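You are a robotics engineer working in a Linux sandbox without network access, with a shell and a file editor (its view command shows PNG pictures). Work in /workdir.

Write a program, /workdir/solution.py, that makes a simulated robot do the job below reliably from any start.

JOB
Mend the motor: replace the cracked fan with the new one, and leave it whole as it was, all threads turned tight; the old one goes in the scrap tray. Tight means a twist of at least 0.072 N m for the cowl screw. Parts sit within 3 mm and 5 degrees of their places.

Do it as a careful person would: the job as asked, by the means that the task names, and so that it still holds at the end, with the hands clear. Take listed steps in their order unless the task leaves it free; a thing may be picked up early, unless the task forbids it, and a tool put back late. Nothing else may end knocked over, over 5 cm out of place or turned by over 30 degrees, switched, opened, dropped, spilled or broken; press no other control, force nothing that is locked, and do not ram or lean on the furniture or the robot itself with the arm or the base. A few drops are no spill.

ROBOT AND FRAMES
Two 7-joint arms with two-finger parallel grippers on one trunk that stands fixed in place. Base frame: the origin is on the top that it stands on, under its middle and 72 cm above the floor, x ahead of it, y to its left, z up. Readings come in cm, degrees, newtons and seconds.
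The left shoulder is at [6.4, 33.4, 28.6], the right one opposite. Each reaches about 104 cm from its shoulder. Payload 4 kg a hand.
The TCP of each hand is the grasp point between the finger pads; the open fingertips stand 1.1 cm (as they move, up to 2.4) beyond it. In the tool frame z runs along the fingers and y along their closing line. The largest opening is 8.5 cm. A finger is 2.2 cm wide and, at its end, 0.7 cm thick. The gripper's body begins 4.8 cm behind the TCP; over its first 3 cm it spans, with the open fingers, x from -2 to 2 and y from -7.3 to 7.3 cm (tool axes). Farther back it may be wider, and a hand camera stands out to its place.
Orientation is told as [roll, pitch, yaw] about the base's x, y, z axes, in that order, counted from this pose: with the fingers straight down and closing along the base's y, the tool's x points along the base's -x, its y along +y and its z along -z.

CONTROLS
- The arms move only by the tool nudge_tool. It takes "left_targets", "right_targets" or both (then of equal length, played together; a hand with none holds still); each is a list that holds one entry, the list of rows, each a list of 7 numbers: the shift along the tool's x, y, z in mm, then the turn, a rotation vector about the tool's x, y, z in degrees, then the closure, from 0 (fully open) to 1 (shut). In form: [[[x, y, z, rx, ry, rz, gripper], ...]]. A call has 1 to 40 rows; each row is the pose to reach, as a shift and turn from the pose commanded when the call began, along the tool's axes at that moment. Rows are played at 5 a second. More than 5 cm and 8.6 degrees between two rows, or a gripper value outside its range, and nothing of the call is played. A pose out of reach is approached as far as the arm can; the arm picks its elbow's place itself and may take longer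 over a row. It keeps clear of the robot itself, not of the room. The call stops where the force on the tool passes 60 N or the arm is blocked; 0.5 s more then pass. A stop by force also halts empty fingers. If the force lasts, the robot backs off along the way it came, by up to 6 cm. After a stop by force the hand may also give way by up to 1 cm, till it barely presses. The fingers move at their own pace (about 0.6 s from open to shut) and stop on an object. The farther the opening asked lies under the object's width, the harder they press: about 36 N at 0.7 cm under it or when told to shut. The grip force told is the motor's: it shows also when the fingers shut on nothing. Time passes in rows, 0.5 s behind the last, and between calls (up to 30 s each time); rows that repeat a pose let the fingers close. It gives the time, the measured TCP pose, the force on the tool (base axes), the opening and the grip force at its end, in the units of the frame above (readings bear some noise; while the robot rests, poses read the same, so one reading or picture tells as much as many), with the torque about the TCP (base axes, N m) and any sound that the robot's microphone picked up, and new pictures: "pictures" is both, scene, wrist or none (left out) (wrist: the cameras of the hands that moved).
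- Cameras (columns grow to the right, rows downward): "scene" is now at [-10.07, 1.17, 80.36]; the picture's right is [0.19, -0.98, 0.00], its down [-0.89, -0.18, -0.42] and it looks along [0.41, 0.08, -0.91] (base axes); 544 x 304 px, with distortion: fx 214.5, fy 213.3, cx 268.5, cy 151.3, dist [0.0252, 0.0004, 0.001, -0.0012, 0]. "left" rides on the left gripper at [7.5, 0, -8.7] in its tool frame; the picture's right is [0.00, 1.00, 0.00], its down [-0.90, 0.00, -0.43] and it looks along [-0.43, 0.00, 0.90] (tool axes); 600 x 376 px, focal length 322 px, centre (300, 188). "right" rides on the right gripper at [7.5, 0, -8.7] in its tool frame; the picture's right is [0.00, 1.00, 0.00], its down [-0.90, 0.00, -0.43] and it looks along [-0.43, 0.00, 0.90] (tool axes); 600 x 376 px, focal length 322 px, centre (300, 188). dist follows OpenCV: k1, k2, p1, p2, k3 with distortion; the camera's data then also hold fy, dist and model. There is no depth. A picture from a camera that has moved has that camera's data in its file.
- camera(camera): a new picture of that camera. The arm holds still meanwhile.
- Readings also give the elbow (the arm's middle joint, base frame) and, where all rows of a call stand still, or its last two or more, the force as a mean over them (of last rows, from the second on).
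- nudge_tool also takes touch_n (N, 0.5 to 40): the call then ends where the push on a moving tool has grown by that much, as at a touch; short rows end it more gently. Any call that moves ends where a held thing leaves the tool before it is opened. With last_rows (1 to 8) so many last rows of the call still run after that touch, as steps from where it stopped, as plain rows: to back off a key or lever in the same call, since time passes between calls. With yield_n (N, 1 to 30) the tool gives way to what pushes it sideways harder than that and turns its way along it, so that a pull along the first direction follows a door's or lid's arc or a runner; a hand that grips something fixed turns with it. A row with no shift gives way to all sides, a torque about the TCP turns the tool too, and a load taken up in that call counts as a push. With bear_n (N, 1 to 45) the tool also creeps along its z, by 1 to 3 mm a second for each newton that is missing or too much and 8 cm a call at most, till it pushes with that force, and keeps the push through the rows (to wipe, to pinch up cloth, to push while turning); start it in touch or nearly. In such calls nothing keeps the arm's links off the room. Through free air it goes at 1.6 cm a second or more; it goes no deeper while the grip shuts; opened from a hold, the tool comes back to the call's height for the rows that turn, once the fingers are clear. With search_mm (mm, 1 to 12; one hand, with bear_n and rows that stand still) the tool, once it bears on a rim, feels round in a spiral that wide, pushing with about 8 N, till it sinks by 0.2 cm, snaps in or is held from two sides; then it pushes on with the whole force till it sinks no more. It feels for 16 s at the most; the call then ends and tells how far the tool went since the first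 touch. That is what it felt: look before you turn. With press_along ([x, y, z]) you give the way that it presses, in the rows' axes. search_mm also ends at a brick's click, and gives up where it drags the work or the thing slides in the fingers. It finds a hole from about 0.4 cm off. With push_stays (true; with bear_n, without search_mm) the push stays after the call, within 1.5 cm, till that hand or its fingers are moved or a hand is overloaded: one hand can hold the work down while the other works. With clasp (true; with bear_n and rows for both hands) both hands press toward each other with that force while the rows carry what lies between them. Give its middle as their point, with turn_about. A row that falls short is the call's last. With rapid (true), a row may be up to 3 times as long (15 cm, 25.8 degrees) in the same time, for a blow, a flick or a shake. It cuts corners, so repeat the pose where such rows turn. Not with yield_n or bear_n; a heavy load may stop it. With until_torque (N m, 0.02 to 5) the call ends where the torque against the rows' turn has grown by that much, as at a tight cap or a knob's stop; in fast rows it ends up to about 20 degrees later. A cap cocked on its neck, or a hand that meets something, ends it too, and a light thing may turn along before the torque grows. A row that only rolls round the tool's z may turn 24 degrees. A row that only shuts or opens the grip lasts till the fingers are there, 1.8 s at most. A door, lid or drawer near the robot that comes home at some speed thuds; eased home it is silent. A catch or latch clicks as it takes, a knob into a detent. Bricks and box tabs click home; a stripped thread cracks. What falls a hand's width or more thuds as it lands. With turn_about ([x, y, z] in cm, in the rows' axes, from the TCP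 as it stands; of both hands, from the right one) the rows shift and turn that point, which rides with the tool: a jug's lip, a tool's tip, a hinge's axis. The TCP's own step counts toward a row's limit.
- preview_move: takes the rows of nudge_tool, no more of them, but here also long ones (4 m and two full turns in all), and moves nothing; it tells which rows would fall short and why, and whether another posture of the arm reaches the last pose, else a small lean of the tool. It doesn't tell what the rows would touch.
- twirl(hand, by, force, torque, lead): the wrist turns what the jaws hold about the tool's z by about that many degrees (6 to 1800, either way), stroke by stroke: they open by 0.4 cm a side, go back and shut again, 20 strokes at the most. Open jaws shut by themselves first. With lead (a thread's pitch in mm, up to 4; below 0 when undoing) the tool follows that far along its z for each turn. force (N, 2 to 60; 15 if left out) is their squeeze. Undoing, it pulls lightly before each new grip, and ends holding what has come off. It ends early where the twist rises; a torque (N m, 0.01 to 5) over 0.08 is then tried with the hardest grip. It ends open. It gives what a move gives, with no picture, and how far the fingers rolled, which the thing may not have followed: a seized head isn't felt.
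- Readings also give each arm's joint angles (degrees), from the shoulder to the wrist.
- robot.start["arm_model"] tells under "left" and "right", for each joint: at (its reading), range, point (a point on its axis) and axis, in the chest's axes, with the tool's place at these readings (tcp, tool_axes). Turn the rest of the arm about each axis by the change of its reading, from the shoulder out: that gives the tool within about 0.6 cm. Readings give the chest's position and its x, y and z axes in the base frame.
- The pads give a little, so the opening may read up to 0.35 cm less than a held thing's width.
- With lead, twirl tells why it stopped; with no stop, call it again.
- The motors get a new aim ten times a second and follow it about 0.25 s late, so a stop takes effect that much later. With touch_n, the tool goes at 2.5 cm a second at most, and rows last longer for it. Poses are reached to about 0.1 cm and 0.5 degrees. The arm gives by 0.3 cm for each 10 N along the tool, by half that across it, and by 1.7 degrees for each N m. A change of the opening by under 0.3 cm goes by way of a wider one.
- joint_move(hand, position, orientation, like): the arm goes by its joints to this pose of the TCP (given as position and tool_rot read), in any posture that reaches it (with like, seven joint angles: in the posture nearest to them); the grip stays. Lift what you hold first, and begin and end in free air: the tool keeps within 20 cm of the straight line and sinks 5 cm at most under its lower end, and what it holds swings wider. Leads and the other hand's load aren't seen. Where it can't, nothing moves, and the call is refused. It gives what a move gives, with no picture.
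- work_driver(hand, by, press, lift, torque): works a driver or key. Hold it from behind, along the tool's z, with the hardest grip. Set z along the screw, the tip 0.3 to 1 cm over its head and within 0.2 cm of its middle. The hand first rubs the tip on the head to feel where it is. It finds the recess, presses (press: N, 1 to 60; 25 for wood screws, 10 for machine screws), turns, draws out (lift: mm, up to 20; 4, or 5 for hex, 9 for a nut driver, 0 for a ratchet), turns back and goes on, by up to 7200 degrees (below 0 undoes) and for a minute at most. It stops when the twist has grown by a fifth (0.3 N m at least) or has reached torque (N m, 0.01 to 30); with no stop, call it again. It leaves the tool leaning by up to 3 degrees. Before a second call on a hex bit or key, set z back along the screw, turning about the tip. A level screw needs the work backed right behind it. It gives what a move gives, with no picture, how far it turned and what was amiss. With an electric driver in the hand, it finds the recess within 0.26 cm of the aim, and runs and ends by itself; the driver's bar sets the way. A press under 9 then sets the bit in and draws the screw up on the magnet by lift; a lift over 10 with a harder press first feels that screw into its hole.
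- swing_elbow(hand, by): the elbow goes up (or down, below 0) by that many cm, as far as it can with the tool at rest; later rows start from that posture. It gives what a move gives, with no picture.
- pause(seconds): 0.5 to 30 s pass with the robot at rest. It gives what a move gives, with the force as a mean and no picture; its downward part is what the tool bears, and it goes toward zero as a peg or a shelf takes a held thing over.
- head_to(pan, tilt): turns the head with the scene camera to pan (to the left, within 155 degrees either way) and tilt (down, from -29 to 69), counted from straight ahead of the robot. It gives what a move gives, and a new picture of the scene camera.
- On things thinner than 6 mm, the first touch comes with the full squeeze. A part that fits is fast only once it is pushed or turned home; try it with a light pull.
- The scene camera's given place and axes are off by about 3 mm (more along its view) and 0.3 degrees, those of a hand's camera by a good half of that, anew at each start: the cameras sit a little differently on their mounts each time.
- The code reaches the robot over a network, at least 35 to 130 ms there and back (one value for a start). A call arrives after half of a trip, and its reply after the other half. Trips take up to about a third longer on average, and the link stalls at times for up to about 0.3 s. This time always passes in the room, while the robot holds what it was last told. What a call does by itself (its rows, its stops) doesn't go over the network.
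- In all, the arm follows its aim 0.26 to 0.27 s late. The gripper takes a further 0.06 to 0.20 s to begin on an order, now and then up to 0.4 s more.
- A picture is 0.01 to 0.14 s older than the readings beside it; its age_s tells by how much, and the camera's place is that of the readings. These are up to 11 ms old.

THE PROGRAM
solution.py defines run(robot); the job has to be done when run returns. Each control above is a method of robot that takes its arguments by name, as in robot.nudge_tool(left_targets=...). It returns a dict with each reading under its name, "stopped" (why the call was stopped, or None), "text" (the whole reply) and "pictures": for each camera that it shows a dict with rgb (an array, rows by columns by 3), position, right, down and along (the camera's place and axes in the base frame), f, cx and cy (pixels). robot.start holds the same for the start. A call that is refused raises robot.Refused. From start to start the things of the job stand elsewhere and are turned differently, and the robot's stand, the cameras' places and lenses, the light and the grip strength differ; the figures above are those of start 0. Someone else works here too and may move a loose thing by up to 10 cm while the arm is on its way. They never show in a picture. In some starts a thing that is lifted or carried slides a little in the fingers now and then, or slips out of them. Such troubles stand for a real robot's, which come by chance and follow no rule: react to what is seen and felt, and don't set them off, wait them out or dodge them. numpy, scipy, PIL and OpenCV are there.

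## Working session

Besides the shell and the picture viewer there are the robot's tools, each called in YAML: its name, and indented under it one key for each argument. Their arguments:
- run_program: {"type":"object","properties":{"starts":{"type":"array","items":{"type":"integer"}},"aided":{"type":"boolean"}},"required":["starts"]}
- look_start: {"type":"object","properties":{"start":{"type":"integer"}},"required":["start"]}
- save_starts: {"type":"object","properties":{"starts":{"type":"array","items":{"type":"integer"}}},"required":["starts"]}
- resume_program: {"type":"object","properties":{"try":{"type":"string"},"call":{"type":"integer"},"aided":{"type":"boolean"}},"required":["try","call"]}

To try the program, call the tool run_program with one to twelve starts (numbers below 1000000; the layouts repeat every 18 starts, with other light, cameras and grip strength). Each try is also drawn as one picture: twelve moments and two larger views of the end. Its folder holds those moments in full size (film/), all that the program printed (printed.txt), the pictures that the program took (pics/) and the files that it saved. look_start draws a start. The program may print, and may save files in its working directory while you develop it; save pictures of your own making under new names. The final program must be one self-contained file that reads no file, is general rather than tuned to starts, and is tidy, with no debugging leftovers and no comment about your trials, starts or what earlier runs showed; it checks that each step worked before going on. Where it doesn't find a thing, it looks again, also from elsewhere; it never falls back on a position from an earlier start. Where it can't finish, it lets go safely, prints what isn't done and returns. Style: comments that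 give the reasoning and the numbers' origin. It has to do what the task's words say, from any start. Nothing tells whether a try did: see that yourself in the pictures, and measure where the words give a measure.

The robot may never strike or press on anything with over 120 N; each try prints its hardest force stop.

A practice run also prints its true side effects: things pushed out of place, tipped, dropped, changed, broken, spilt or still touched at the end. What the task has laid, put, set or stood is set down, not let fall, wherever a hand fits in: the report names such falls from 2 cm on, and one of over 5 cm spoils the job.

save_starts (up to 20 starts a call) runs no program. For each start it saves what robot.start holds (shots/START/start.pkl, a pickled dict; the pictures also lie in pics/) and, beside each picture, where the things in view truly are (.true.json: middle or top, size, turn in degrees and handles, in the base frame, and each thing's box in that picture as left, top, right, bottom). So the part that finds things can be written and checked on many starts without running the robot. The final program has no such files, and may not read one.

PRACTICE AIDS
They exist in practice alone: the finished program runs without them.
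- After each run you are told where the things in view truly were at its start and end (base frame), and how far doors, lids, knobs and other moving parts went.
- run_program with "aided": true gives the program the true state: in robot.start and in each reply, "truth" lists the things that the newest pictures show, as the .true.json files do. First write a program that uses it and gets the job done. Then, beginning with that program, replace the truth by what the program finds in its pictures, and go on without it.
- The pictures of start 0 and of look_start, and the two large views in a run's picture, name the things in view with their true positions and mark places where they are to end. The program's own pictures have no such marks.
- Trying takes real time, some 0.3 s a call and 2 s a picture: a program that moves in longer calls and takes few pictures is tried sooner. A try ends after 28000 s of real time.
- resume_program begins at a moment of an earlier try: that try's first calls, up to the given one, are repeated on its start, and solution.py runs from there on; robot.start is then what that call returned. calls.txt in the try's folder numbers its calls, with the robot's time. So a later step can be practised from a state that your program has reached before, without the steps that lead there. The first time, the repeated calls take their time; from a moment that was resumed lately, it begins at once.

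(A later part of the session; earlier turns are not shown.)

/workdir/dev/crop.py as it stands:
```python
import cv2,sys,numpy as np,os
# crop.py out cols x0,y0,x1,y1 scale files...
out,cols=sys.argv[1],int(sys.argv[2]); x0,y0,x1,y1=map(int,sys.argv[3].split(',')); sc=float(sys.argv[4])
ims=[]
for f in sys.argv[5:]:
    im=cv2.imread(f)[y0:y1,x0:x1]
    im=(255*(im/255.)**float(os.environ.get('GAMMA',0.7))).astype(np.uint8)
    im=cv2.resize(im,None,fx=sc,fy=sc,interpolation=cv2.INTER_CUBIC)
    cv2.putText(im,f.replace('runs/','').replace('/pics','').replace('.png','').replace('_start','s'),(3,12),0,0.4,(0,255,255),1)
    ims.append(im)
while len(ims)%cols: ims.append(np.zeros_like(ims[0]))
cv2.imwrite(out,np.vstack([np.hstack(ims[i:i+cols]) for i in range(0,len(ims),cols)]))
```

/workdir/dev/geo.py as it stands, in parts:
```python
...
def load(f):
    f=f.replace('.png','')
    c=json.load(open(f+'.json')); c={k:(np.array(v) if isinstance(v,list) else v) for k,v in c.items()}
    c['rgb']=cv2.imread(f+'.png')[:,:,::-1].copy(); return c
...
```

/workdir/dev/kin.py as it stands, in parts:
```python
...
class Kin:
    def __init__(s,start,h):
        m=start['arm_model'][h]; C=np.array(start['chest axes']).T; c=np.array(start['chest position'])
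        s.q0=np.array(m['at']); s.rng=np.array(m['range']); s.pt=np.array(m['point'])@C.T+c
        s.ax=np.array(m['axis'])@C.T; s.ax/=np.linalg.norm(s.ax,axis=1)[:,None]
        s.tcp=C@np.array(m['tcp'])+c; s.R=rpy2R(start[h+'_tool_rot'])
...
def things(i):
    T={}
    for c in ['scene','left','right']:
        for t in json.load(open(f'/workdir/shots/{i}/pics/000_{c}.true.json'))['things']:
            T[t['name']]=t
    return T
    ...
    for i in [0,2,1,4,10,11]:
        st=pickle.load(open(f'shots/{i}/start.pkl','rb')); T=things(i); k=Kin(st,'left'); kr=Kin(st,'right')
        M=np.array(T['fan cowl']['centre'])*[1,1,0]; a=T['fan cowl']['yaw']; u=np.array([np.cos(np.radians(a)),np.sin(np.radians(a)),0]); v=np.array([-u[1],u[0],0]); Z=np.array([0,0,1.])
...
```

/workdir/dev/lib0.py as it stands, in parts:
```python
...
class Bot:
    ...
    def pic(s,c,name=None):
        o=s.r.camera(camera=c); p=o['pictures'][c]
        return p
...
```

run_program:
  starts: [0,18,36,54,72,90,108,126]
  aided: true

```text
start 0: the program ran to its end; ended at 63 s after 41 calls; force stops 1, the hardest at 60 N; side effects: ret driver power is still touched; picture: runs/017_start0/film.png
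truly, at the start (base frame, cm): new fan middle [25.9, 0.1, 1.1], turned -24.0 degrees; fan cowl middle [37.5, 12.0, 14.7], turned 45.0 degrees; cowl screw middle [33.4, 7.9, 12.5], turned 45.0 degrees; cowl screw middle [41.6, 16.1, 12.5], turned 45.0 degrees; cracked fan middle [37.5, 12.0, 14.0], turned 45.0 degrees; scrap tray top [10.1, 13.0, 0.4], turned -26.0 degrees; electric cross screwdriver middle [51.5, 36.2, 15.9], turned 45.0 degrees; way bar (green end pushed in: it drives in; red: o middle [51.2, 36.5, 10.8], slid to -0.5 (shut -0.5, open 0.5); leaflet middle [34.4, 47.5, 13.3], turned 34.0 degrees
truly, at the end (base frame, cm): new fan middle [25.9, 0.1, 1.1], turned -24.0 degrees; fan cowl middle [37.5, 12.0, 14.7], turned 45.0 degrees; cowl screw middle [33.4, 7.9, 12.5], turned 45.0 degrees; cowl screw middle [41.6, 16.1, 12.5], turned -133.0 degrees; cracked fan middle [37.5, 12.0, 14.0], turned 45.0 degrees; scrap tray top [10.1, 13.0, 0.4], turned -26.0 degrees; electric cross screwdriver middle [41.6, 16.1, 33.3], turned 135.0 degrees; way bar (green end pushed in: it drives in; red: o middle [42.0, 16.5, 28.3], slid to 0.5 (shut -0.5, open 0.5); electric cross screwdriver shaft middle [41.6, 16.2, 22.9], turned to 1187.6 degrees (shut 0.0, open 360.0); scrap tray middle [10.1, 13.0, 2.0], turned 64.0 degrees; leaflet middle [34.4, 47.5, 13.3], turned 34.0 degrees
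truly, parts that move: way bar (green end pushed in: it drives in; red: o slides from -5 (shut) to 5 (open) mm: -5 at the start, -5 to 5 on the way, 5 at the end; electric cross screwdriver shaft turns from 0 (shut) to 360 (open) degrees: 3515.7 at the start, 1187.6 to 3515.7 on the way, 1187.6 at the end
aim 1 [ 0.03 -0.01 -0.02]
aim 2 [-0.02  0.06 -0.04]
aim 5 [-0.06 -0.04  0.01]
undo t 34.1 tip [ 5.72 -0.03 13.79] r [0.2, 0.1, 135.1] F [-1.6, -0.1, 8.8] M [0.07, 0.18, 0.02] w 4.24 []
aim 1 [ 0.1  -0.01 -0.02]
flip t 43.9 tip [ 9.01  0.08 20.43] r [0.0, -0.2, 135.0] F [-0.2, -0.1, -3.6] M [0.05, -0.01, 0.01] w 4.24 ['heard: click']
aim 5 [0.03 0.02 0.04]
   screws [(12.5, 45.0), (13.0, -39.0)]
set t 54.2 tip [ 5.71 -0.05 13.81] r [0.1, 0.1, 135.0] F [-0.6, 1.2, 5.0] M [0.0, 0.12, 0.03] w 4.24 []
drive t 60.0 tip [ 5.74 -0.06 13.41] r [0.1, 0.1, 134.8] F [-0.1, 0.6, -1.9] M [-0.06, 0.02, 0.02] w 4.24 ['stops so far: 1, the hardest at 60 N', 'stopped in row 27 (left hand): the force on the tool passed its limit at 60 N (the readings are from after the stop); the commanded pose is now the measured one']
ease t 61.5 tip [ 5.71 -0.06 13.41] r [0.2, 0.1, 134.8] F [0.2, -0.5, -3.4] M [-0.08, -0.01, 0.0] w 4.24 ['stops so far: 1, the hardest at 60 N']
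   screws [(12.5, 45.0), (12.5, -133.0)]

start 18: the program ran to its end; ended at 67 s after 38 calls; force stops 1, the hardest at 60 N; side effects: ret driver power is still touched; picture: runs/017_start18/film.png
truly, at the start (base frame, cm): new fan middle [25.9, 0.1, 1.1], turned -24.0 degrees; fan cowl middle [37.5, 12.0, 14.7], turned 45.0 degrees; cowl screw middle [33.4, 7.9, 12.5], turned 45.0 degrees; cowl screw middle [41.6, 16.1, 12.5], turned 45.0 degrees; cracked fan middle [37.5, 12.0, 14.0], turned 45.0 degrees; scrap tray top [10.1, 13.0, 0.4], turned -26.0 degrees; electric cross screwdriver middle [51.5, 36.2, 15.9], turned 45.0 degrees; way bar (green end pushed in: it drives in; red: o middle [51.2, 36.5, 10.8], slid to -0.5 (shut -0.5, open 0.5); leaflet middle [34.4, 47.5, 13.3], turned 34.0 degrees
truly, at the end (base frame, cm): new fan middle [25.9, 0.1, 1.1], turned -24.0 degrees; fan cowl middle [37.5, 12.0, 14.7], turned 45.0 degrees; cowl screw middle [33.4, 7.9, 12.5], turned 45.0 degrees; cowl screw middle [41.6, 16.1, 12.5], turned -138.0 degrees; cracked fan middle [37.5, 12.0, 14.0], turned 45.0 degrees; scrap tray top [10.1, 13.0, 0.4], turned -26.0 degrees; electric cross screwdriver middle [41.7, 16.2, 33.1], turned 134.0 degrees; way bar (green end pushed in: it drives in; red: o middle [42.1, 16.5, 28.0], slid to 0.5 (shut -0.5, open 0.5); electric cross screwdriver shaft middle [41.7, 16.2, 22.7], turned to 81.8 degrees (shut 0.0, open 360.0); scrap tray middle [10.1, 13.0, 2.0], turned 64.0 degrees; leaflet middle [34.4, 47.5, 13.3], turned 34.0 degrees
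truly, parts that move: way bar (green end pushed in: it drives in; red: o slides from -5 (shut) to 5 (open) mm: -5 at the start, -5 to 5 on the way, 5 at the end; electric cross screwdriver shaft turns from 0 (shut) to 360 (open) degrees: -0 at the start, -0 to 3542.5 on the way, 81.8 at the end
aim 1 [ 0.11  0.04 -0.04]
aim 1 [0.01 0.04 0.03]
aim 5 [0.02 0.03 0.  ]
undo t 32.8 tip [ 5.84 -0.05 13.96] r [-0.1, 0.1, 135.2] F [-1.2, 0.5, 9.0] M [0.04, 0.17, 0.01] w 4.21 []
aim 1 [ 0.05 -0.19  0.17]
flip t 42.1 tip [ 8.88 -0.08 20.55] r [-0.2, 0.2, 135.0] F [0.4, 0.6, -2.4] M [0.01, -0.1, -0.02] w 4.21 ['heard: click']
aim 2 [-0.01  0.02  0.02]
   screws [(12.5, 45.0), (13.0, -12.0)]
set t 50.1 tip [ 5.84 -0.06 13.96] r [-0.1, 0.0, 134.6] F [-0.7, 0.5, 3.1] M [0.01, 0.02, 0.02] w 4.21 []
drive t 58.7 tip [ 5.86 -0.19 13.51] r [-0.1, 0.3, 133.8] F [1.2, -0.3, 9.6] M [0.1, 0.13, 0.02] w 4.21 []
drive t 63.2 tip [ 5.87 -0.23 13.48] r [-0.1, 0.5, 133.9] F [1.0, -0.9, 1.4] M [-0.02, 0.04, 0.05] w 4.24 ['stops so far: 1, the hardest at 60 N', 'stopped in row 20 (left hand): the force on the tool passed its limit at 60 N (the readings are from after the stop); the commanded pose is now the measured one']
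ease t 64.6 tip [ 5.84 -0.25 13.39] r [-0.1, 0.6, 134.0] F [-0.2, 0.1, -0.7] M [-0.02, 0.06, 0.03] w 4.24 ['stops so far: 1, the hardest at 60 N']
   screws [(12.5, 45.0), (12.5, -138.0)]

start 36: the program ran to its end; ended at 73 s after 36 calls; force stops 0; side effects: ret driver power is still touched; picture: runs/017_start36/film.png
truly, at the start (base frame, cm): new fan middle [25.9, 0.1, 1.1], turned -24.0 degrees; fan cowl middle [37.5, 12.0, 14.7], turned 45.0 degrees; cowl screw middle [33.4, 7.9, 12.5], turned 45.0 degrees; cowl screw middle [41.6, 16.1, 12.5], turned 45.0 degrees; cracked fan middle [37.5, 12.0, 14.0], turned 45.0 degrees; scrap tray top [10.1, 13.0, 0.4], turned -26.0 degrees; electric cross screwdriver middle [51.5, 36.2, 15.9], turned 45.0 degrees; way bar (green end pushed in: it drives in; red: o middle [51.2, 36.5, 10.8], slid to -0.5 (shut -0.5, open 0.5); leaflet middle [34.4, 47.5, 13.3], turned 34.0 degrees; electric cross screwdriver shaft middle [51.6, 36.1, 5.5], turned to -0.0 degrees (shut 0.0, open 360.0)
truly, at the end (base frame, cm): new fan middle [25.9, 0.1, 1.1], turned -24.0 degrees; fan cowl middle [37.5, 12.0, 14.7], turned 45.0 degrees; cowl screw middle [33.4, 7.9, 12.5], turned 45.0 degrees; cowl screw middle [41.6, 16.1, 12.5], turned 7.0 degrees; cracked fan middle [37.5, 12.0, 14.0], turned 45.0 degrees; scrap tray top [10.1, 13.0, 0.4], turned -26.0 degrees; electric cross screwdriver middle [41.5, 16.0, 33.2], turned 133.0 degrees; way bar (green end pushed in: it drives in; red: o middle [41.8, 16.4, 28.1], slid to 0.5 (shut -0.5, open 0.5); electric cross screwdriver shaft middle [41.4, 16.0, 22.8], turned to -132.0 degrees (shut 0.0, open 360.0); scrap tray middle [10.1, 13.0, 2.0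], turned 64.0 degrees; leaflet middle [34.4, 47.5, 13.3], turned 34.0 degrees
truly, parts that move: way bar (green end pushed in: it drives in; red: o slides from -5 (shut) to 5 (open) mm: -5 at the start, -5 to 5 on the way, 5 at the end; electric cross screwdriver shaft turns from 0 (shut) to 360 (open) degrees: -0 at the start, -132 to 3377.6 on the way, -132 at the end
aim 1 [0.04 0.08 0.  ]
aim 2 [-0.01  0.01  0.04]
aim 1 [ 0.02 -0.01 -0.02]
undo t 34.4 tip [ 5.83 -0.09 13.85] r [0.3, -0.1, 134.8] F [-1.0, 0.1, 8.0] M [0.06, 0.18, -0.03] w 4.2 []
aim 1 [-0.07 -0.13  0.05]
flip t 43.7 tip [ 8.97 -0.09 20.38] r [-0.2, 0.0, 135.3] F [-0.4, 0.0, -2.5] M [-0.01, -0.02, -0.01] w 4.2 ['heard: click']
aim 3 [ 0.01  0.03 -0.01]
   screws [(12.5, 45.0), (13.0, -178.0)]
set t 52.0 tip [ 5.82 -0.11 13.85] r [-0.1, 0.2, 134.9] F [-0.1, -0.3, 5.1] M [0.01, 0.08, 0.03] w 4.2 []
drive t 60.6 tip [ 5.82 -0.14 13.33] r [-0.1, 0.4, 134.3] F [0.2, -0.2, 7.6] M [0.07, -0.02, 0.06] w 4.23 []
drive t 69.2 tip [ 5.93 -0.24 13.28] r [-0.2, 0.6, 132.8] F [2.5, -0.8, 7.2] M [-0.33, -0.38, 0.05] w 4.3 []
ease t 70.6 tip [ 5.92 -0.16 13.18] r [-0.3, 0.5, 132.6] F [1.7, 0.0, -1.1] M [-0.04, -0.33, 0.05] w 4.3 []
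   screws [(12.5, 45.0), (12.5, 7.0)]

start 54: the program ran to its end; ended at 67 s after 41 calls; force stops 1, the hardest at 60 N; side effects: ret driver power is still touched; picture: runs/017_start54/film.png
truly, at the start (base frame, cm): new fan middle [25.9, 0.1, 1.1], turned -24.0 degrees; fan cowl middle [37.5, 12.0, 14.7], turned 45.0 degrees; cowl screw middle [33.4, 7.9, 12.5], turned 45.0 degrees; cowl screw middle [41.6, 16.1, 12.5], turned 45.0 degrees; cracked fan middle [37.5, 12.0, 14.0], turned 45.0 degrees; scrap tray top [10.1, 13.0, 0.4], turned -26.0 degrees; electric cross screwdriver middle [51.5, 36.2, 15.9], turned 45.0 degrees; way bar (green end pushed in: it drives in; red: o middle [51.2, 36.5, 10.8], slid to -0.5 (shut -0.5, open 0.5); leaflet middle [34.4, 47.5, 13.3], turned 34.0 degrees; scrap tray middle [10.1, 13.0, 2.0], turned 64.0 degrees
truly, at the end (base frame, cm): new fan middle [25.9, 0.1, 1.1], turned -24.0 degrees; fan cowl middle [37.5, 12.0, 14.7], turned 45.0 degrees; cowl screw middle [33.4, 7.9, 12.5], turned 45.0 degrees; cowl screw middle [41.6, 16.1, 12.5], turned -114.0 degrees; cracked fan middle [37.5, 12.0, 14.0], turned 45.0 degrees; scrap tray top [10.1, 13.0, 0.4], turned -26.0 degrees; electric cross screwdriver middle [41.7, 16.1, 33.2], turned 135.0 degrees; way bar (green end pushed in: it drives in; red: o middle [42.0, 16.4, 28.2], slid to 0.5 (shut -0.5, open 0.5); electric cross screwdriver shaft middle [41.6, 16.1, 22.8], turned to 576.9 degrees (shut 0.0, open 360.0); scrap tray middle [10.1, 13.0, 2.0], turned 64.0 degrees; leaflet middle [34.4, 47.5, 13.3], turned 34.0 degrees
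truly, parts that move: way bar (green end pushed in: it drives in; red: o slides from -5 (shut) to 5 (open) mm: -5 at the start, -5 to 5 on the way, 5 at the end; electric cross screwdriver shaft turns from 0 (shut) to 360 (open) degrees: 3540 at the start, 576.9 to 3540 on the way, 576.9 at the end
aim 1 [ 0.01 -0.03 -0.02]
aim 2 [-0.   -0.04  0.03]
aim 5 [-0.09  0.03  0.01]
undo t 35.5 tip [ 5.82  0.07 13.91] r [-0.3, 0.0, 135.1] F [-0.4, -0.3, 9.2] M [0.14, 0.1, 0.0] w 4.19 []
aim 1 [0.06 0.02 0.12]
flip t 45.3 tip [ 8.89 -0.21 20.36] r [0.0, -0.3, 134.9] F [1.0, 0.2, -3.2] M [0.11, -0.12, -0.01] w 4.19 ['heard: click']
aim 5 [-0.07  0.06 -0.11]
   screws [(12.5, 45.0), (13.0, -15.0)]
set t 55.7 tip [ 5.79  0.06 13.89] r [0.1, -0.2, 134.8] F [-0.3, -0.1, 2.9] M [0.03, 0.07, -0.01] w 4.19 []
drive t 63.1 tip [ 5.95 -0.14 13.41] r [-0.2, 0.1, 135.1] F [-0.7, -0.1, -0.5] M [0.04, -0.04, 0.02] w 4.24 ['stops so far: 1, the hardest at 60 N', 'stopped in row 34 (left hand): the force on the tool passed its limit at 60 N (the readings are from after the stop); the commanded pose is now the measured one']
ease t 64.5 tip [ 5.95 -0.17 13.41] r [-0.2, 0.2, 135.1] F [-0.2, -1.3, -3.2] M [-0.01, -0.04, 0.02] w 4.24 ['stops so far: 1, the hardest at 60 N']
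   screws [(12.5, 45.0), (12.5, -114.0)]

start 72: the program ran to its end; ended at 61 s after 41 calls; force stops 1, the hardest at 60 N; side effects: ret driver power is still touched; picture: runs/017_start72/film.png
truly, at the start (base frame, cm): new fan middle [25.9, 0.1, 1.1], turned -24.0 degrees; fan cowl middle [37.5, 12.0, 14.7], turned 45.0 degrees; cowl screw middle [33.4, 7.9, 12.5], turned 45.0 degrees; cowl screw middle [41.6, 16.1, 12.5], turned 45.0 degrees; cracked fan middle [37.5, 12.0, 14.0], turned 45.0 degrees; scrap tray top [10.1, 13.0, 0.4], turned -26.0 degrees; electric cross screwdriver middle [51.5, 36.2, 15.9], turned 45.0 degrees; way bar (green end pushed in: it drives in; red: o middle [51.2, 36.5, 10.8], slid to -0.5 (shut -0.5, open 0.5); leaflet middle [34.4, 47.5, 13.3], turned 34.0 degrees; scrap tray middle [10.1, 13.0, 2.0], turned 64.0 degrees
truly, at the end (base frame, cm): new fan middle [25.9, 0.1, 1.1], turned -24.0 degrees; fan cowl middle [37.5, 12.0, 14.7], turned 45.0 degrees; cowl screw middle [33.4, 7.9, 12.5], turned 45.0 degrees; cowl screw middle [41.6, 16.1, 12.9], turned -103.0 degrees; cracked fan middle [37.5, 12.0, 14.0], turned 45.0 degrees; scrap tray top [10.1, 13.0, 0.4], turned -26.0 degrees; electric cross screwdriver middle [41.8, 16.1, 33.6], turned 135.0 degrees; way bar (green end pushed in: it drives in; red: o middle [42.1, 16.5, 28.5], slid to 0.5 (shut -0.5, open 0.5); electric cross screwdriver shaft middle [41.7, 16.2, 23.2], turned to 3088.1 degrees (shut 0.0, open 360.0); scrap tray middle [10.1, 13.0, 2.0], turned 64.0 degrees; leaflet middle [34.4, 47.5, 13.3], turned 34.0 degrees
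truly, parts that move: way bar (green end pushed in: it drives in; red: o slides from -5 (shut) to 5 (open) mm: -5 at the start, -5 to 5 on the way, 5 at the end; electric cross screwdriver shaft turns from 0 (shut) to 360 (open) degrees: 3405.2 at the start, 3088.1 to 3405.2 on the way, 3088.1 at the end
aim 1 [ 0.01 -0.04 -0.01]
aim 2 [ 0.1   0.07 -0.04]
aim 5 [-0.08 -0.13 -0.04]
undo t 36.6 tip [ 5.65  0.1  13.75] r [0.2, -0.3, 134.9] F [-1.8, 0.1, 10.2] M [0.16, 0.3, -0.03] w 4.29 []
aim 1 [ 0.06 -0.09  0.01]
flip t 46.0 tip [ 8.97 -0.21 20.55] r [0.0, 0.0, 135.3] F [-0.4, 0.1, -2.8] M [-0.03, 0.0, -0.03] w 4.29 ['heard: click']
aim 5 [0.02 0.   0.06]
   screws [(12.5, 45.0), (13.0, -150.0)]
set t 56.1 tip [ 5.61 -0.13 14.03] r [0.4, 0.1, 135.0] F [-1.5, -1.3, 2.2] M [-0.17, 0.19, 0.02] w 4.29 []
drive t 57.5 tip [ 5.68  0.12 13.71] r [0.4, -0.5, 135.1] F [0.3, 0.3, -3.4] M [-0.03, -0.02, 0.02] w 4.29 ['stops so far: 1, the hardest at 60 N', 'stopped in row 5 (left hand): the force on the tool passed its limit at 60 N (the readings are from after the stop); the commanded pose is now the measured one']
ease t 58.9 tip [ 5.68  0.1  13.71] r [0.4, -0.5, 135.1] F [0.3, 0.7, -0.2] M [0.0, 0.03, 0.01] w 4.29 ['stops so far: 1, the hardest at 60 N']
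   screws [(12.5, 45.0), (12.9, -102.0)]

start 90: the program ran to its end; ended at 68 s after 34 calls; force stops 0; side effects: ret driver power is still touched; picture: runs/017_start90/film.png
truly, at the start (base frame, cm): new fan middle [25.9, 0.1, 1.1], turned -24.0 degrees; fan cowl middle [37.5, 12.0, 14.7], turned 45.0 degrees; cowl screw middle [33.4, 7.9, 12.5], turned 45.0 degrees; cowl screw middle [41.6, 16.1, 12.5], turned 45.0 degrees; cracked fan middle [37.5, 12.0, 14.0], turned 45.0 degrees; scrap tray top [10.1, 13.0, 0.4], turned -26.0 degrees; electric cross screwdriver middle [51.5, 36.2, 15.9], turned 45.0 degrees; way bar (green end pushed in: it drives in; red: o middle [51.2, 36.5, 10.8], slid to -0.5 (shut -0.5, open 0.5); leaflet middle [34.4, 47.5, 13.3], turned 34.0 degrees; electric cross screwdriver shaft middle [51.6, 36.1, 5.5], turned to -0.0 degrees (shut 0.0, open 360.0)
truly, at the end (base frame, cm): new fan middle [25.9, 0.1, 1.1], turned -24.0 degrees; fan cowl middle [37.5, 12.0, 14.7], turned 45.0 degrees; cowl screw middle [33.4, 7.9, 12.5], turned 45.0 degrees; cowl screw middle [41.6, 16.1, 12.5], turned 171.0 degrees; cracked fan middle [37.5, 12.0, 14.0], turned 45.0 degrees; scrap tray top [10.1, 13.0, 0.4], turned -26.0 degrees; electric cross screwdriver middle [41.6, 16.1, 33.3], turned 131.0 degrees; way bar (green end pushed in: it drives in; red: o middle [42.0, 16.5, 28.3], slid to 0.5 (shut -0.5, open 0.5); electric cross screwdriver shaft middle [41.6, 16.2, 22.9], turned to 1155.1 degrees (shut 0.0, open 360.0); scrap tray middle [10.1, 13.0, 2.0], turned 64.0 degrees; leaflet middle [34.4, 47.5, 13.3], turned 34.0 degrees
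truly, parts that move: way bar (green end pushed in: it drives in; red: o slides from -5 (shut) to 5 (open) mm: -5 at the start, -5 to 5 on the way, 5 at the end; electric cross screwdriver shaft turns from 0 (shut) to 360 (open) degrees: -0 at the start, -0 to 3458.8 on the way, 1155.1 at the end
aim 1 [0.04 0.07 0.03]
aim 2 [-0.03 -0.01 -0.06]
aim 2 [ 0.01 -0.01  0.01]
undo t 43.5 tip [ 5.8  -0.01 13.74] r [0.1, 0.1, 134.8] F [-1.2, 1.5, 8.7] M [0.15, 0.23, -0.04] w 4.29 []
aim 1 [ 0.01 -0.05  0.08]
flip t 52.8 tip [ 8.94 -0.11 20.46] r [0.3, 0.0, 134.9] F [0.7, 1.3, -3.7] M [0.04, -0.05, -0.02] w 4.29 ['heard: click']
aim 1 [-0.02  0.01 -0.01]
   screws [(12.5, 45.0), (13.0, -96.0)]
set t 59.4 tip [ 5.74 -0.01 13.75] r [0.1, -0.1, 135.0] F [-0.8, 0.3, 5.8] M [0.05, 0.11, 0.05] w 4.28 []
drive t 65.1 tip [ 5.71 -0.06 13.35] r [0.2, 0.0, 130.5] F [0.9, -0.4, -0.8] M [-0.06, -0.07, 0.0] w 4.28 ['stopped in row 26 (left hand): the torque grew by the amount asked; the commanded pose is now the measured one']
ease t 66.4 tip [ 5.71 -0.06 13.35] r [0.2, 0.0, 130.6] F [0.0, -0.5, -3.2] M [-0.03, -0.08, -0.01] w 4.28 []
   screws [(12.5, 45.0), (12.5, 171.0)]

start 108: the program ran to its end; ended at 87 s after 36 calls; force stops 1, the hardest at 60 N; side effects: ret driver power is still touched; picture: runs/017_start108/film.png
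truly, at the start (base frame, cm): new fan middle [25.9, 0.1, 1.1], turned -24.0 degrees; fan cowl middle [37.5, 12.0, 14.7], turned 45.0 degrees; cowl screw middle [33.4, 7.9, 12.5], turned 45.0 degrees; cowl screw middle [41.6, 16.1, 12.5], turned 45.0 degrees; cracked fan middle [37.5, 12.0, 14.0], turned 45.0 degrees; scrap tray top [10.1, 13.0, 0.4], turned -26.0 degrees; electric cross screwdriver middle [51.5, 36.2, 15.9], turned 45.0 degrees; way bar (green end pushed in: it drives in; red: o middle [51.2, 36.5, 10.8], slid to -0.5 (shut -0.5, open 0.5); leaflet middle [34.4, 47.5, 13.3], turned 34.0 degrees; scrap tray middle [10.1, 13.0, 2.0], turned 64.0 degrees
truly, at the end (base frame, cm): new fan middle [25.9, 0.1, 1.1], turned -24.0 degrees; fan cowl middle [37.5, 12.0, 14.7], turned 45.0 degrees; cowl screw middle [33.4, 7.9, 12.5], turned 45.0 degrees; cowl screw middle [41.6, 16.1, 12.5], turned 70.0 degrees; cracked fan middle [37.5, 12.0, 14.0], turned 45.0 degrees; scrap tray top [10.1, 13.0, 0.4], turned -26.0 degrees; electric cross screwdriver middle [41.5, 16.0, 33.4], turned 136.0 degrees; way bar (green end pushed in: it drives in; red: o middle [41.9, 16.3, 28.4], slid to 0.5 (shut -0.5, open 0.5); electric cross screwdriver shaft middle [41.5, 16.0, 23.0], turned to 843.2 degrees (shut 0.0, open 360.0); scrap tray middle [10.1, 13.0, 2.0], turned 64.0 degrees; leaflet middle [34.4, 47.5, 13.3], turned 34.0 degrees
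truly, parts that move: way bar (green end pushed in: it drives in; red: o slides from -5 (shut) to 5 (open) mm: -5 at the start, -5 to 5 on the way, 5 at the end; electric cross screwdriver shaft turns from 0 (shut) to 360 (open) degrees: 3363.7 at the start, 843.2 to 3363.7 on the way, 843.2 at the end
aim 1 [ 0.07 -0.02 -0.03]
aim 2 [ 0.05  0.02 -0.01]
aim 2 [0.01 0.02 0.02]
undo t 44.1 tip [ 5.81  0.08 13.78] r [0.0, -0.3, 135.0] F [-2.1, 0.6, 8.2] M [0.13, 0.33, 0.0] w 4.27 []
aim 1 [-0.04  0.08 -0.18]
flip t 53.5 tip [ 9.03  0.04 20.19] r [-0.1, -0.2, 135.2] F [0.1, 0.5, -3.3] M [0.0, -0.01, 0.03] w 4.27 ['heard: click']
aim 5 [ 0.06 -0.02 -0.05]
   screws [(12.5, 45.0), (13.0, 151.0)]
work t 85.4 tip [ 5.81  0.01 13.37] r [0.1, 0.0, 135.6] F [-0.8, -0.1, -3.4] M [-0.03, -0.02, 0.04] w 4.31 ['stops so far: 1, the hardest at 60 N', 'stopped: the force on the tool passed its limit at 60 N (the readings are from after the stop); the commanded pose is now the measured one', 'turned: 0.0']
   screws [(12.5, 45.0), (12.5, 70.0)]

start 126: the program ran to its end; ended at 88 s after 34 calls; force stops 1, the hardest at 60 N; side effects: ret driver power is still touched; picture: runs/017_start126/film.png
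truly, at the start (base frame, cm): new fan middle [25.9, 0.1, 1.1], turned -24.0 degrees; fan cowl middle [37.5, 12.0, 14.7], turned 45.0 degrees; cowl screw middle [33.4, 7.9, 12.5], turned 45.0 degrees; cracked fan middle [37.5, 12.0, 14.0], turned 45.0 degrees; scrap tray top [10.1, 13.0, 0.4], turned -26.0 degrees; electric cross screwdriver middle [51.5, 36.2, 15.9], turned 45.0 degrees; way bar (green end pushed in: it drives in; red: o middle [51.2, 36.5, 10.8], slid to -0.5 (shut -0.5, open 0.5); leaflet middle [34.4, 47.5, 13.3], turned 34.0 degrees; electric cross screwdriver shaft middle [51.6, 36.1, 5.5], turned to -0.0 degrees (shut 0.0, open 360.0)
truly, at the end (base frame, cm): new fan middle [25.9, 0.1, 1.1], turned -24.0 degrees; fan cowl middle [37.5, 12.0, 14.7], turned 45.0 degrees; cowl screw middle [33.4, 7.9, 12.5], turned 45.0 degrees; cowl screw middle [41.6, 16.1, 12.5], turned 154.0 degrees; cracked fan middle [37.5, 12.0, 14.0], turned 45.0 degrees; scrap tray top [10.1, 13.0, 0.4], turned -26.0 degrees; electric cross screwdriver middle [41.7, 16.3, 33.2], turned 136.0 degrees; way bar (green end pushed in: it drives in; red: o middle [42.0, 16.7, 28.1], slid to 0.5 (shut -0.5, open 0.5); electric cross screwdriver shaft middle [41.6, 16.3, 22.8], turned to 859.3 degrees (shut 0.0, open 360.0); scrap tray middle [10.1, 13.0, 2.0], turned 64.0 degrees; leaflet middle [34.4, 47.5, 13.3], turned 34.0 degrees
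truly, parts that move: way bar (green end pushed in: it drives in; red: o slides from -5 (shut) to 5 (open) mm: -5 at the start, -5 to 5 on the way, 5 at the end; electric cross screwdriver shaft turns from 0 (shut) to 360 (open) degrees: -0 at the start, -0 to 3452.6 on the way, 859.3 at the end
aim 1 [-0.02 -0.08  0.1 ]
aim 2 [ 0.03  0.03 -0.06]
aim 2 [ 0.03  0.01 -0.04]
undo t 43.5 tip [ 5.77 -0.01 13.79] r [0.2, 0.0, 135.0] F [-2.3, 0.6, 10.4] M [0.16, 0.32, -0.03] w 4.25 []
aim 1 [0.07 0.13 0.03]
flip t 53.1 tip [ 9.26  0.17 20.52] r [0.0, 0.1, 135.0] F [-0.3, 0.2, -4.3] M [-0.01, 0.03, -0.02] w 4.25 ['heard: click']
aim 3 [-0.02  0.02  0.02]
   screws [(12.5, 45.0), (13.0, -103.0)]
work t 85.7 tip [ 5.76 -0.13 13.45] r [0.1, 0.3, 136.1] F [1.0, 0.9, -2.7] M [0.01, 0.01, 0.01] w 4.26 ['stops so far: 1, the hardest at 60 N', 'stopped: the force on the tool passed its limit at 60 N (the readings are from after the stop); the commanded pose is now the measured one', 'turned: 0.0']
   screws [(12.5, 45.0), (12.5, 154.0)]
```

```bash
cd /workdir; python3 - <<'E'
import sys,pickle,numpy as np,cv2
sys.path.insert(0,'dev')
from kin import *
np.set_printoptions(precision=1,suppress=True,linewidth=200)
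ims=[]
for i in range(18):
    st=pickle.load(open(f'shots/{i}/start.pkl','rb')); T=things(i)
    if i==0: print(st['arm_model']['left']['range'],st['arm_model']['right']['range'])
    if 'fan cowl' not in T: print(i,'no cowl',list(T)); continue
    M=np.array(T['fan cowl']['centre'][:2]); a=np.radians(T['fan cowl']['yaw']); U=np.array([[np.cos(a),np.sin(a)],[-np.sin(a),np.cos(a)]])
    s=''
    for n in ['new fan','scrap tray','leaflet']:
        if n in T:
            t=T[n]; p=np.array(t.get('top',t.get('centre'))[:2]); s+=' | %s %s yaw%+4.0f rL %2.0f rR %2.0f r0 %2.0f'%(n[-4:],U@(p-M),(t['yaw']-np.degrees(a)+90)%180-90,np.linalg.norm(p-[6.4,33.4]),np.linalg.norm(p-[6.4,-33.4]),np.linalg.norm(p))
        else: s+=' | %s ?'%n
    print(i,'%4.0f'%np.degrees(a),'sh',U@(np.array([6.4,33.4])-M),s)
    ims.append(cv2.resize((255*(st['pictures']['scene']['rgb'][:,:,::-1]/255.)**0.8).astype(np.uint8),(408,228)))
    cv2.putText(ims[-1],str(i),(4,16),0,0.6,(0,255,255),2)
while len(ims)%4: ims.append(ims[0]*0)
cv2.imwrite('v/a.png',np.vstack([np.hstack(ims[i:i+4]) for i in range(0,len(ims),4)]))
print([ (i,pickle.load(open(f'shots/{i}/start.pkl','rb'))['pictures']['left'].get('dist'),pickle.load(open(f'shots/{i}/start.pkl','rb'))['pictures']['left']['f']) for i in range(6)])
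E
```

```text
[[-175.0, 175.0], [-126.0, 126.0], [-175.0, 175.0], [2.0, 145.0], [-175.0, 175.0], [-117.0, 117.0], [-175.0, 175.0]] [[-175.0, 175.0], [-126.0, 126.0], [-175.0, 175.0], [2.0, 145.0], [-175.0, 175.0], [-117.0, 117.0], [-175.0, 175.0]]
0   45 sh [-6.9 37.1]  |  fan [-16.6  -0.2] yaw -69 rL 39 rR 39 r0 26 | tray [-18.7  20.1] yaw -71 rL 21 rR 47 r0 16 | flet [22.9 27.3] yaw -11 rL 31 rR 86 r0 59
1 -135 sh [21.8 -6.2]  |  fan [-18.9   0.8] yaw +59 rL 41 rR 97 r0 70 | tray [-22.8  25.9] yaw +86 rL 55 rR 93 r0 74 | flet [17.8 42. ] yaw -11 rL 48 rR 51 r0 43
2   45 sh [-16.8  37.1]  |  fan [-17.    4.2] yaw +65 rL 33 rR 49 r0 31 | tray [-27.6  18.5] yaw -85 rL 22 rR 46 r0 17 | flet [12.7 32.6] yaw -23 rL 30 rR 88 r0 59
3 -135 sh [21.8 -6.2]  |  fan [-25.  -3.] yaw -84 rL 47 rR 104 r0 77 | tray [-14.4  22.1] yaw -36 rL 46 rR 86 r0 65 | flet [26.7 37. ] yaw  +3 rL 43 rR 43 r0 34
4  135 sh [ 34.1 -10.2]  |  fan [-24.3  -2.6] yaw +73 rL 59 rR 41 r0 44 | tray [-12.8  22.6] yaw  +3 rL 57 rR 14 r0 28 | leaflet ?
5 -135 sh [21.8 -6.2]  |  fan [-16.5   5.7] yaw -70 rL 40 rR 93 r0 67 | tray [-19.4  22.7] yaw +27 rL 50 rR 90 r0 70 | flet [17.9 40.2] yaw -10 rL 47 rR 51 r0 42
6 -135 sh [21.8 -6.2]  |  fan [-17.6   0.2] yaw -70 rL 40 rR 96 r0 69 | tray [-22.1  21.1] yaw +13 rL 52 rR 93 r0 73 | flet [12.6 30.4] yaw  +7 rL 38 rR 57 r0 41
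7   45 sh [-6.9 37.1]  |  fan [-21.1  -3.4] yaw -16 rL 43 rR 34 r0 26 | tray [-7.3 20.4] yaw +64 rL 17 rR 56 r0 28 | flet [28.5 30.5] yaw  +4 rL 36 rR 92 r0 65
8   45 sh [-16.8  37.1]  |  fan [-22.8  -8. ] yaw +29 rL 45 rR 41 r0 34 | tray [-13.5  19.7] yaw -15 rL 18 rR 59 r0 32 | flet [11.1 42.9] yaw  +1 rL 29 rR 92 r0 61
9 -135 sh [21.8 -6.2]  |  fan [-15.4  -5.5] yaw +39 rL 37 rR 96 r0 68 | tray [-12.3  25.2] yaw  -1 rL 46 rR 83 r0 63 | flet [23.5 35.1] yaw -14 rL 41 rR 46 r0 35
10  135 sh [ 29.1 -10.1]  |  fan [-24.3   1.8] yaw -79 rL 55 rR 36 r0 38 | tray [-29.8  17.4] yaw  -4 rL 65 rR 23 r0 40 | leaflet ?
11  135 sh [ 24.1 -10.1]  |  fan [-16.6  -1.1] yaw +55 rL 42 rR 39 r0 29 | tray [-22.6  19.1] yaw +19 rL 55 rR 18 r0 28 | leaflet ?
12  135 sh [ 24.1 -10.1]  |  fan [-15.3   4.4] yaw -50 rL 42 rR 34 r0 24 | tray [-32.9   9.1] yaw -23 rL 60 rR 30 r0 39 | leaflet ?
13  135 sh [ 34.1 -10.2]  |  fan [-19.2  -4.8] yaw -36 rL 54 rR 42 r0 41 | tray [-15.   17.8] yaw +34 rL 57 rR 19 r0 30 | leaflet ?
14 -135 sh [21.8 -6.2]  |  fan [-26.7   0.3] yaw -23 rL 49 rR 104 r0 78 | tray [-19.2  28.3] yaw  -5 rL 54 rR 89 r0 71 | flet [13.6 27.8] yaw  +8 rL 35 rR 57 r0 39
15 -135 sh [21.8 -6.2]  |  fan [-15.6  -4.4] yaw +30 rL 37 rR 96 r0 68 | tray [-30.8  13.8] yaw -29 rL 56 rR 104 r0 81 | flet [12.9 32.1] yaw  -5 rL 39 rR 57 r0 42
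16 -135 sh [21.8 -6.2]  |  fan [-17.6   2.1] yaw +77 rL 40 rR 95 r0 68 | tray [-21.1  24.7] yaw +66 rL 53 rR 92 r0 72 | flet [12.5 34.2] yaw  +5 rL 41 rR 57 r0 43
17 -135 sh [21.8 -6.2]  |  fan [-15.5  -5.3] yaw +73 rL 37 rR 96 r0 68 | tray [-22.1  24.8] yaw -83 rL 54 rR 93 r0 73 | flet [14.3 35.5] yaw -13 rL 42 rR 55 r0 42
[(0, None, 321.8), (1, None, 321.8), (2, None, 321.8), (3, None, 321.8), (4, None, 321.8), (5, None, 321.8)]
```

View /workdir/v/a.png

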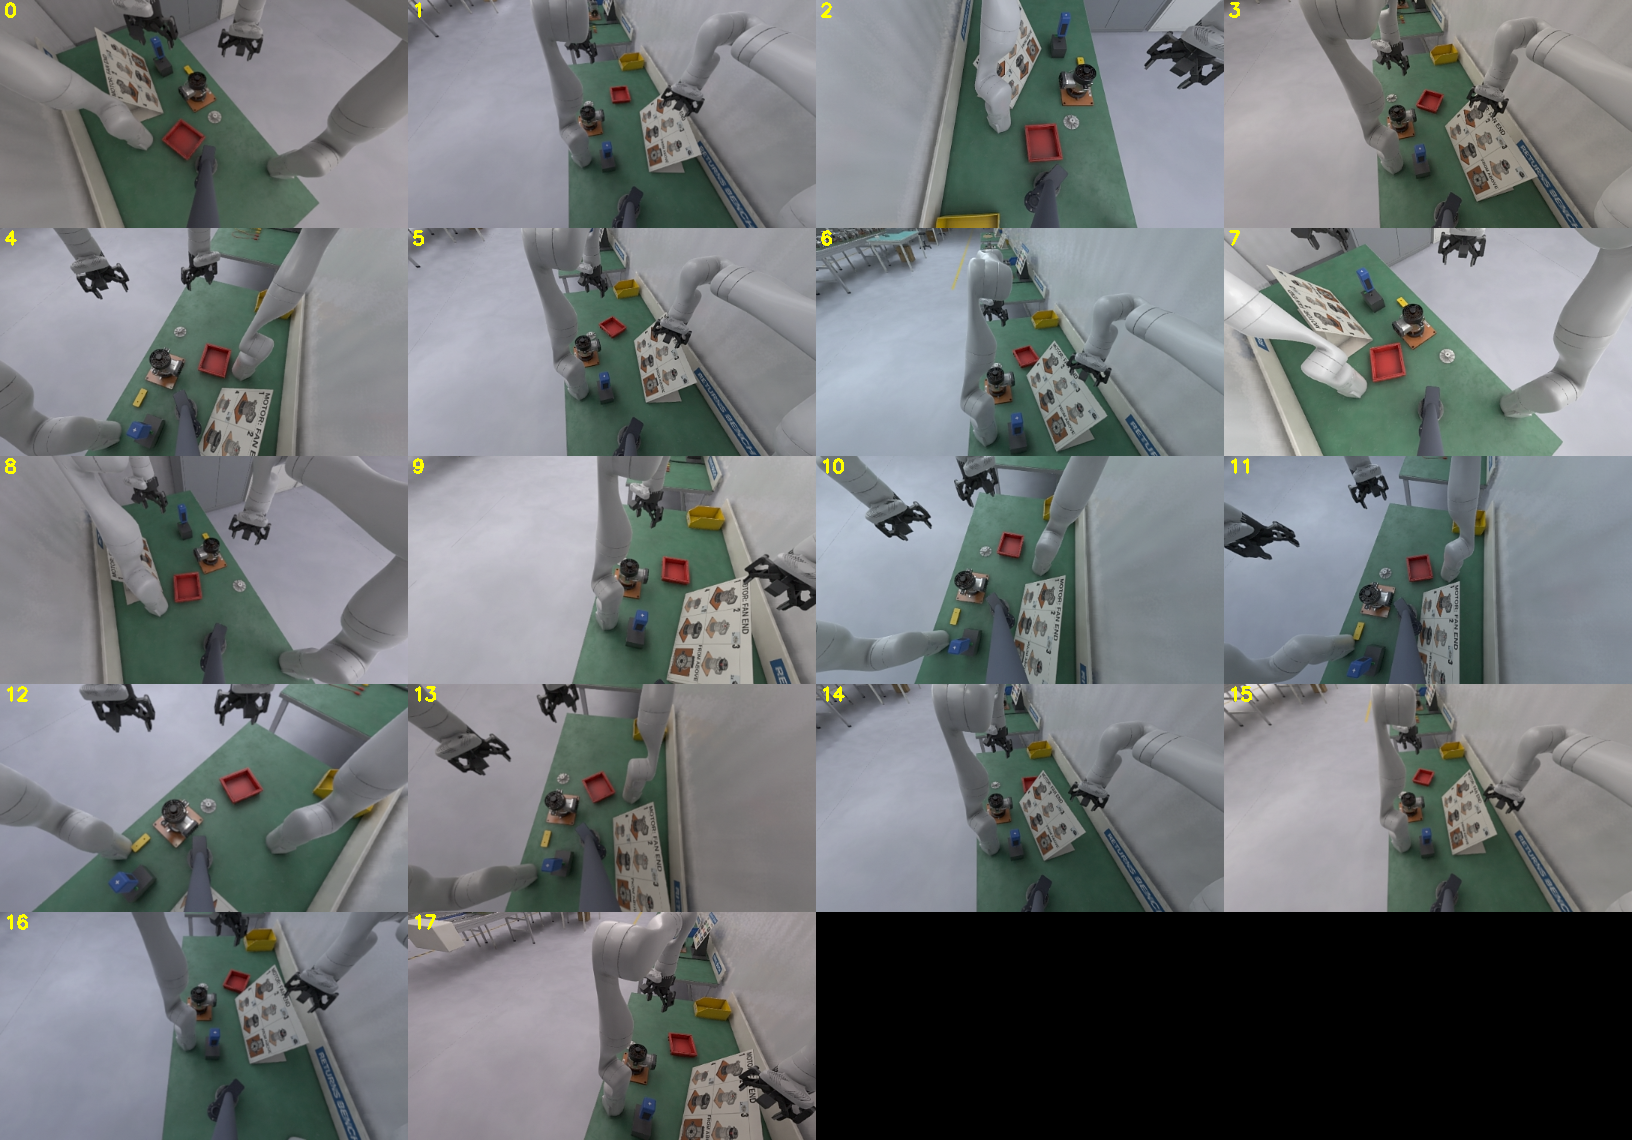

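```bash
cd /workdir; python3 - <<'E'
import sys,pickle,numpy as np,cv2
np.set_printoptions(precision=0,suppress=True,linewidth=200)
for i in range(18):
    st=pickle.load(open(f'shots/{i}/start.pkl','rb'))
    print(i,*[f"{np.array(st[h+'_position'])} {np.array(st[h+'_tool_rot'])} {np.array(st[h+'_joint angles'])}".replace('. ',' ').replace('  ',' ') for h in('left','right')],sep=' | ')
np.set_printoptions(precision=1)
m=st['arm_model']['left']; print(np.array(m['point']).tolist(),m['tcp'],st['chest position'])
E
python3 dev/crop.py v/a.png 3 150,60,450,320 2 runs/015_start0/pics/145_left.png runs/015_start0/pics/160_left.png runs/015_start0/pics/171_left.png runs/014_start0/pics/128_left.png runs/014_start0/pics/130_left.png runs/015_start0/pics/180_left.png
```

```text
0 | [29 23 42.] [0 0 0.] [ 42 -9 16 94  2 95 154.] | [37 -3 34.] [0 0 0.] [ 43 17  0 80  0 83 137.]
1 | [38 52 42.] [0 0 0.] [ 14  9  54  80  -8  95 -140.] | [38 2 35.] [0 0 0.] [ 48 22  1 70 -0 87 132.]
2 | [45 51 37.] [0 0 0.] [ -1  17  35  78 -10  88 -145.] | [38 -2 40.] [0 0 0.] [ 44 18 -1 68  0 94 135.]
3 | [36 49 34.] [0 0 0.] [ -4  4  27  96  -2  80 -149.] | [37 6 31.] [0 0 0.] [ 52 26  2 72 -1 82 130.]
4 | [45 8 37.] [0 0 0.] [ 21 22 -18 68  7 91 142.] | [ 39 -25 34.] [ 0 -0 0.] [123 -25 83 98 24 86 137.]
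5 | [43 46 38.] [0 0 0.] [  5  11  31  83  -6  88 -154.] | [37 4 31.] [0 0 0.] [ 50 24  0 74 -0 81 131.]
6 | [43 56 34.] [0 0 0.] [ -4  20  41  80 -13  85 -135.] | [37 6 31.] [0 0 0.] [ 53 27  2 71 -1 82 129.]
7 | [40 37 42.] [ 0 -0 0.] [111 -32 73 82 32 106 148.] | [46 -4 36.] [0 0 0.] [ 33 25 -5 65  2 90 143.]
8 | [39 46 34.] [-0 -0 0.] [ 21  8  50  95  -6  80 -150.] | [37 3 33.] [0 0 0.] [ 53 23  8 73 -3 84 134.]
9 | [37 50 34.] [ 0 -0 0.] [ -0  7  33  95  -4  80 -146.] | [38 3 39.] [ 0 -0 0.] [ 49 23  0 62 -0 95 132.]
10 | [37 7 36.] [0 0 0.] [ 25 13 -19 82  4 85 136.] | [ 32 -19 40.] [0 0 0.] [ 28 -2  0 92  0 90 152.]
11 | [40 23 36.] [0 0 0.] [-16  8 -38 90  5 84 158.] | [ 43 -15 36.] [0 0 0.] [ -5 19 -43 80 13 86 142.]
12 | [33 18 40.] [0 0 0.] [ 28 -1 -1 90  0 91 152.] | [ 35 -13 39.] [0 0 0.] [ 14  7 -23 84  3 90 143.]
13 | [36 10 36.] [0 0 0.] [ 21 10 -20 86  4 84 139.] | [ 41 -22 38.] [0 0 0.] [-37 21 -79 85 21 91 139.]
14 | [40 49 38.] [-0 0 0.] [  8  8  40  85  -5  88 -148.] | [38 1 31.] [0 0 0.] [ 49 22  2 78 -1 80 134.]
15 | [44 55 36.] [0 0 0.] [ -9  18  30  78  -9  87 -142.] | [38 0 31.] [0 0 0.] [ 48 21  3 80 -1 79 135.]
16 | [37 40 43.] [0 0 0.] [ -8  1  4  83  -0  96 -168.] | [37 4 35.] [0 0 0.] [ 50 24  1 68 -0 88 131.]
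17 | [35 48 39.] [0 0 0.] [ -15  1  13  90  -0  89 -152.] | [37 3 31.] [0 0 0.] [ 49 24 -0 75  0 81 131.]
[[6.0, 33.0, -12.83], [5.86, 33.52, 0.0], [6.02, 34.22, 21.04], [6.65, 33.75, 42.07], [25.38, 42.9, 41.67], [34.76, 47.82, 41.46], [34.77, 47.8, 24.71]] [34.77, 47.8, 10.51] [-0.01, 0.01, 28.58]
```

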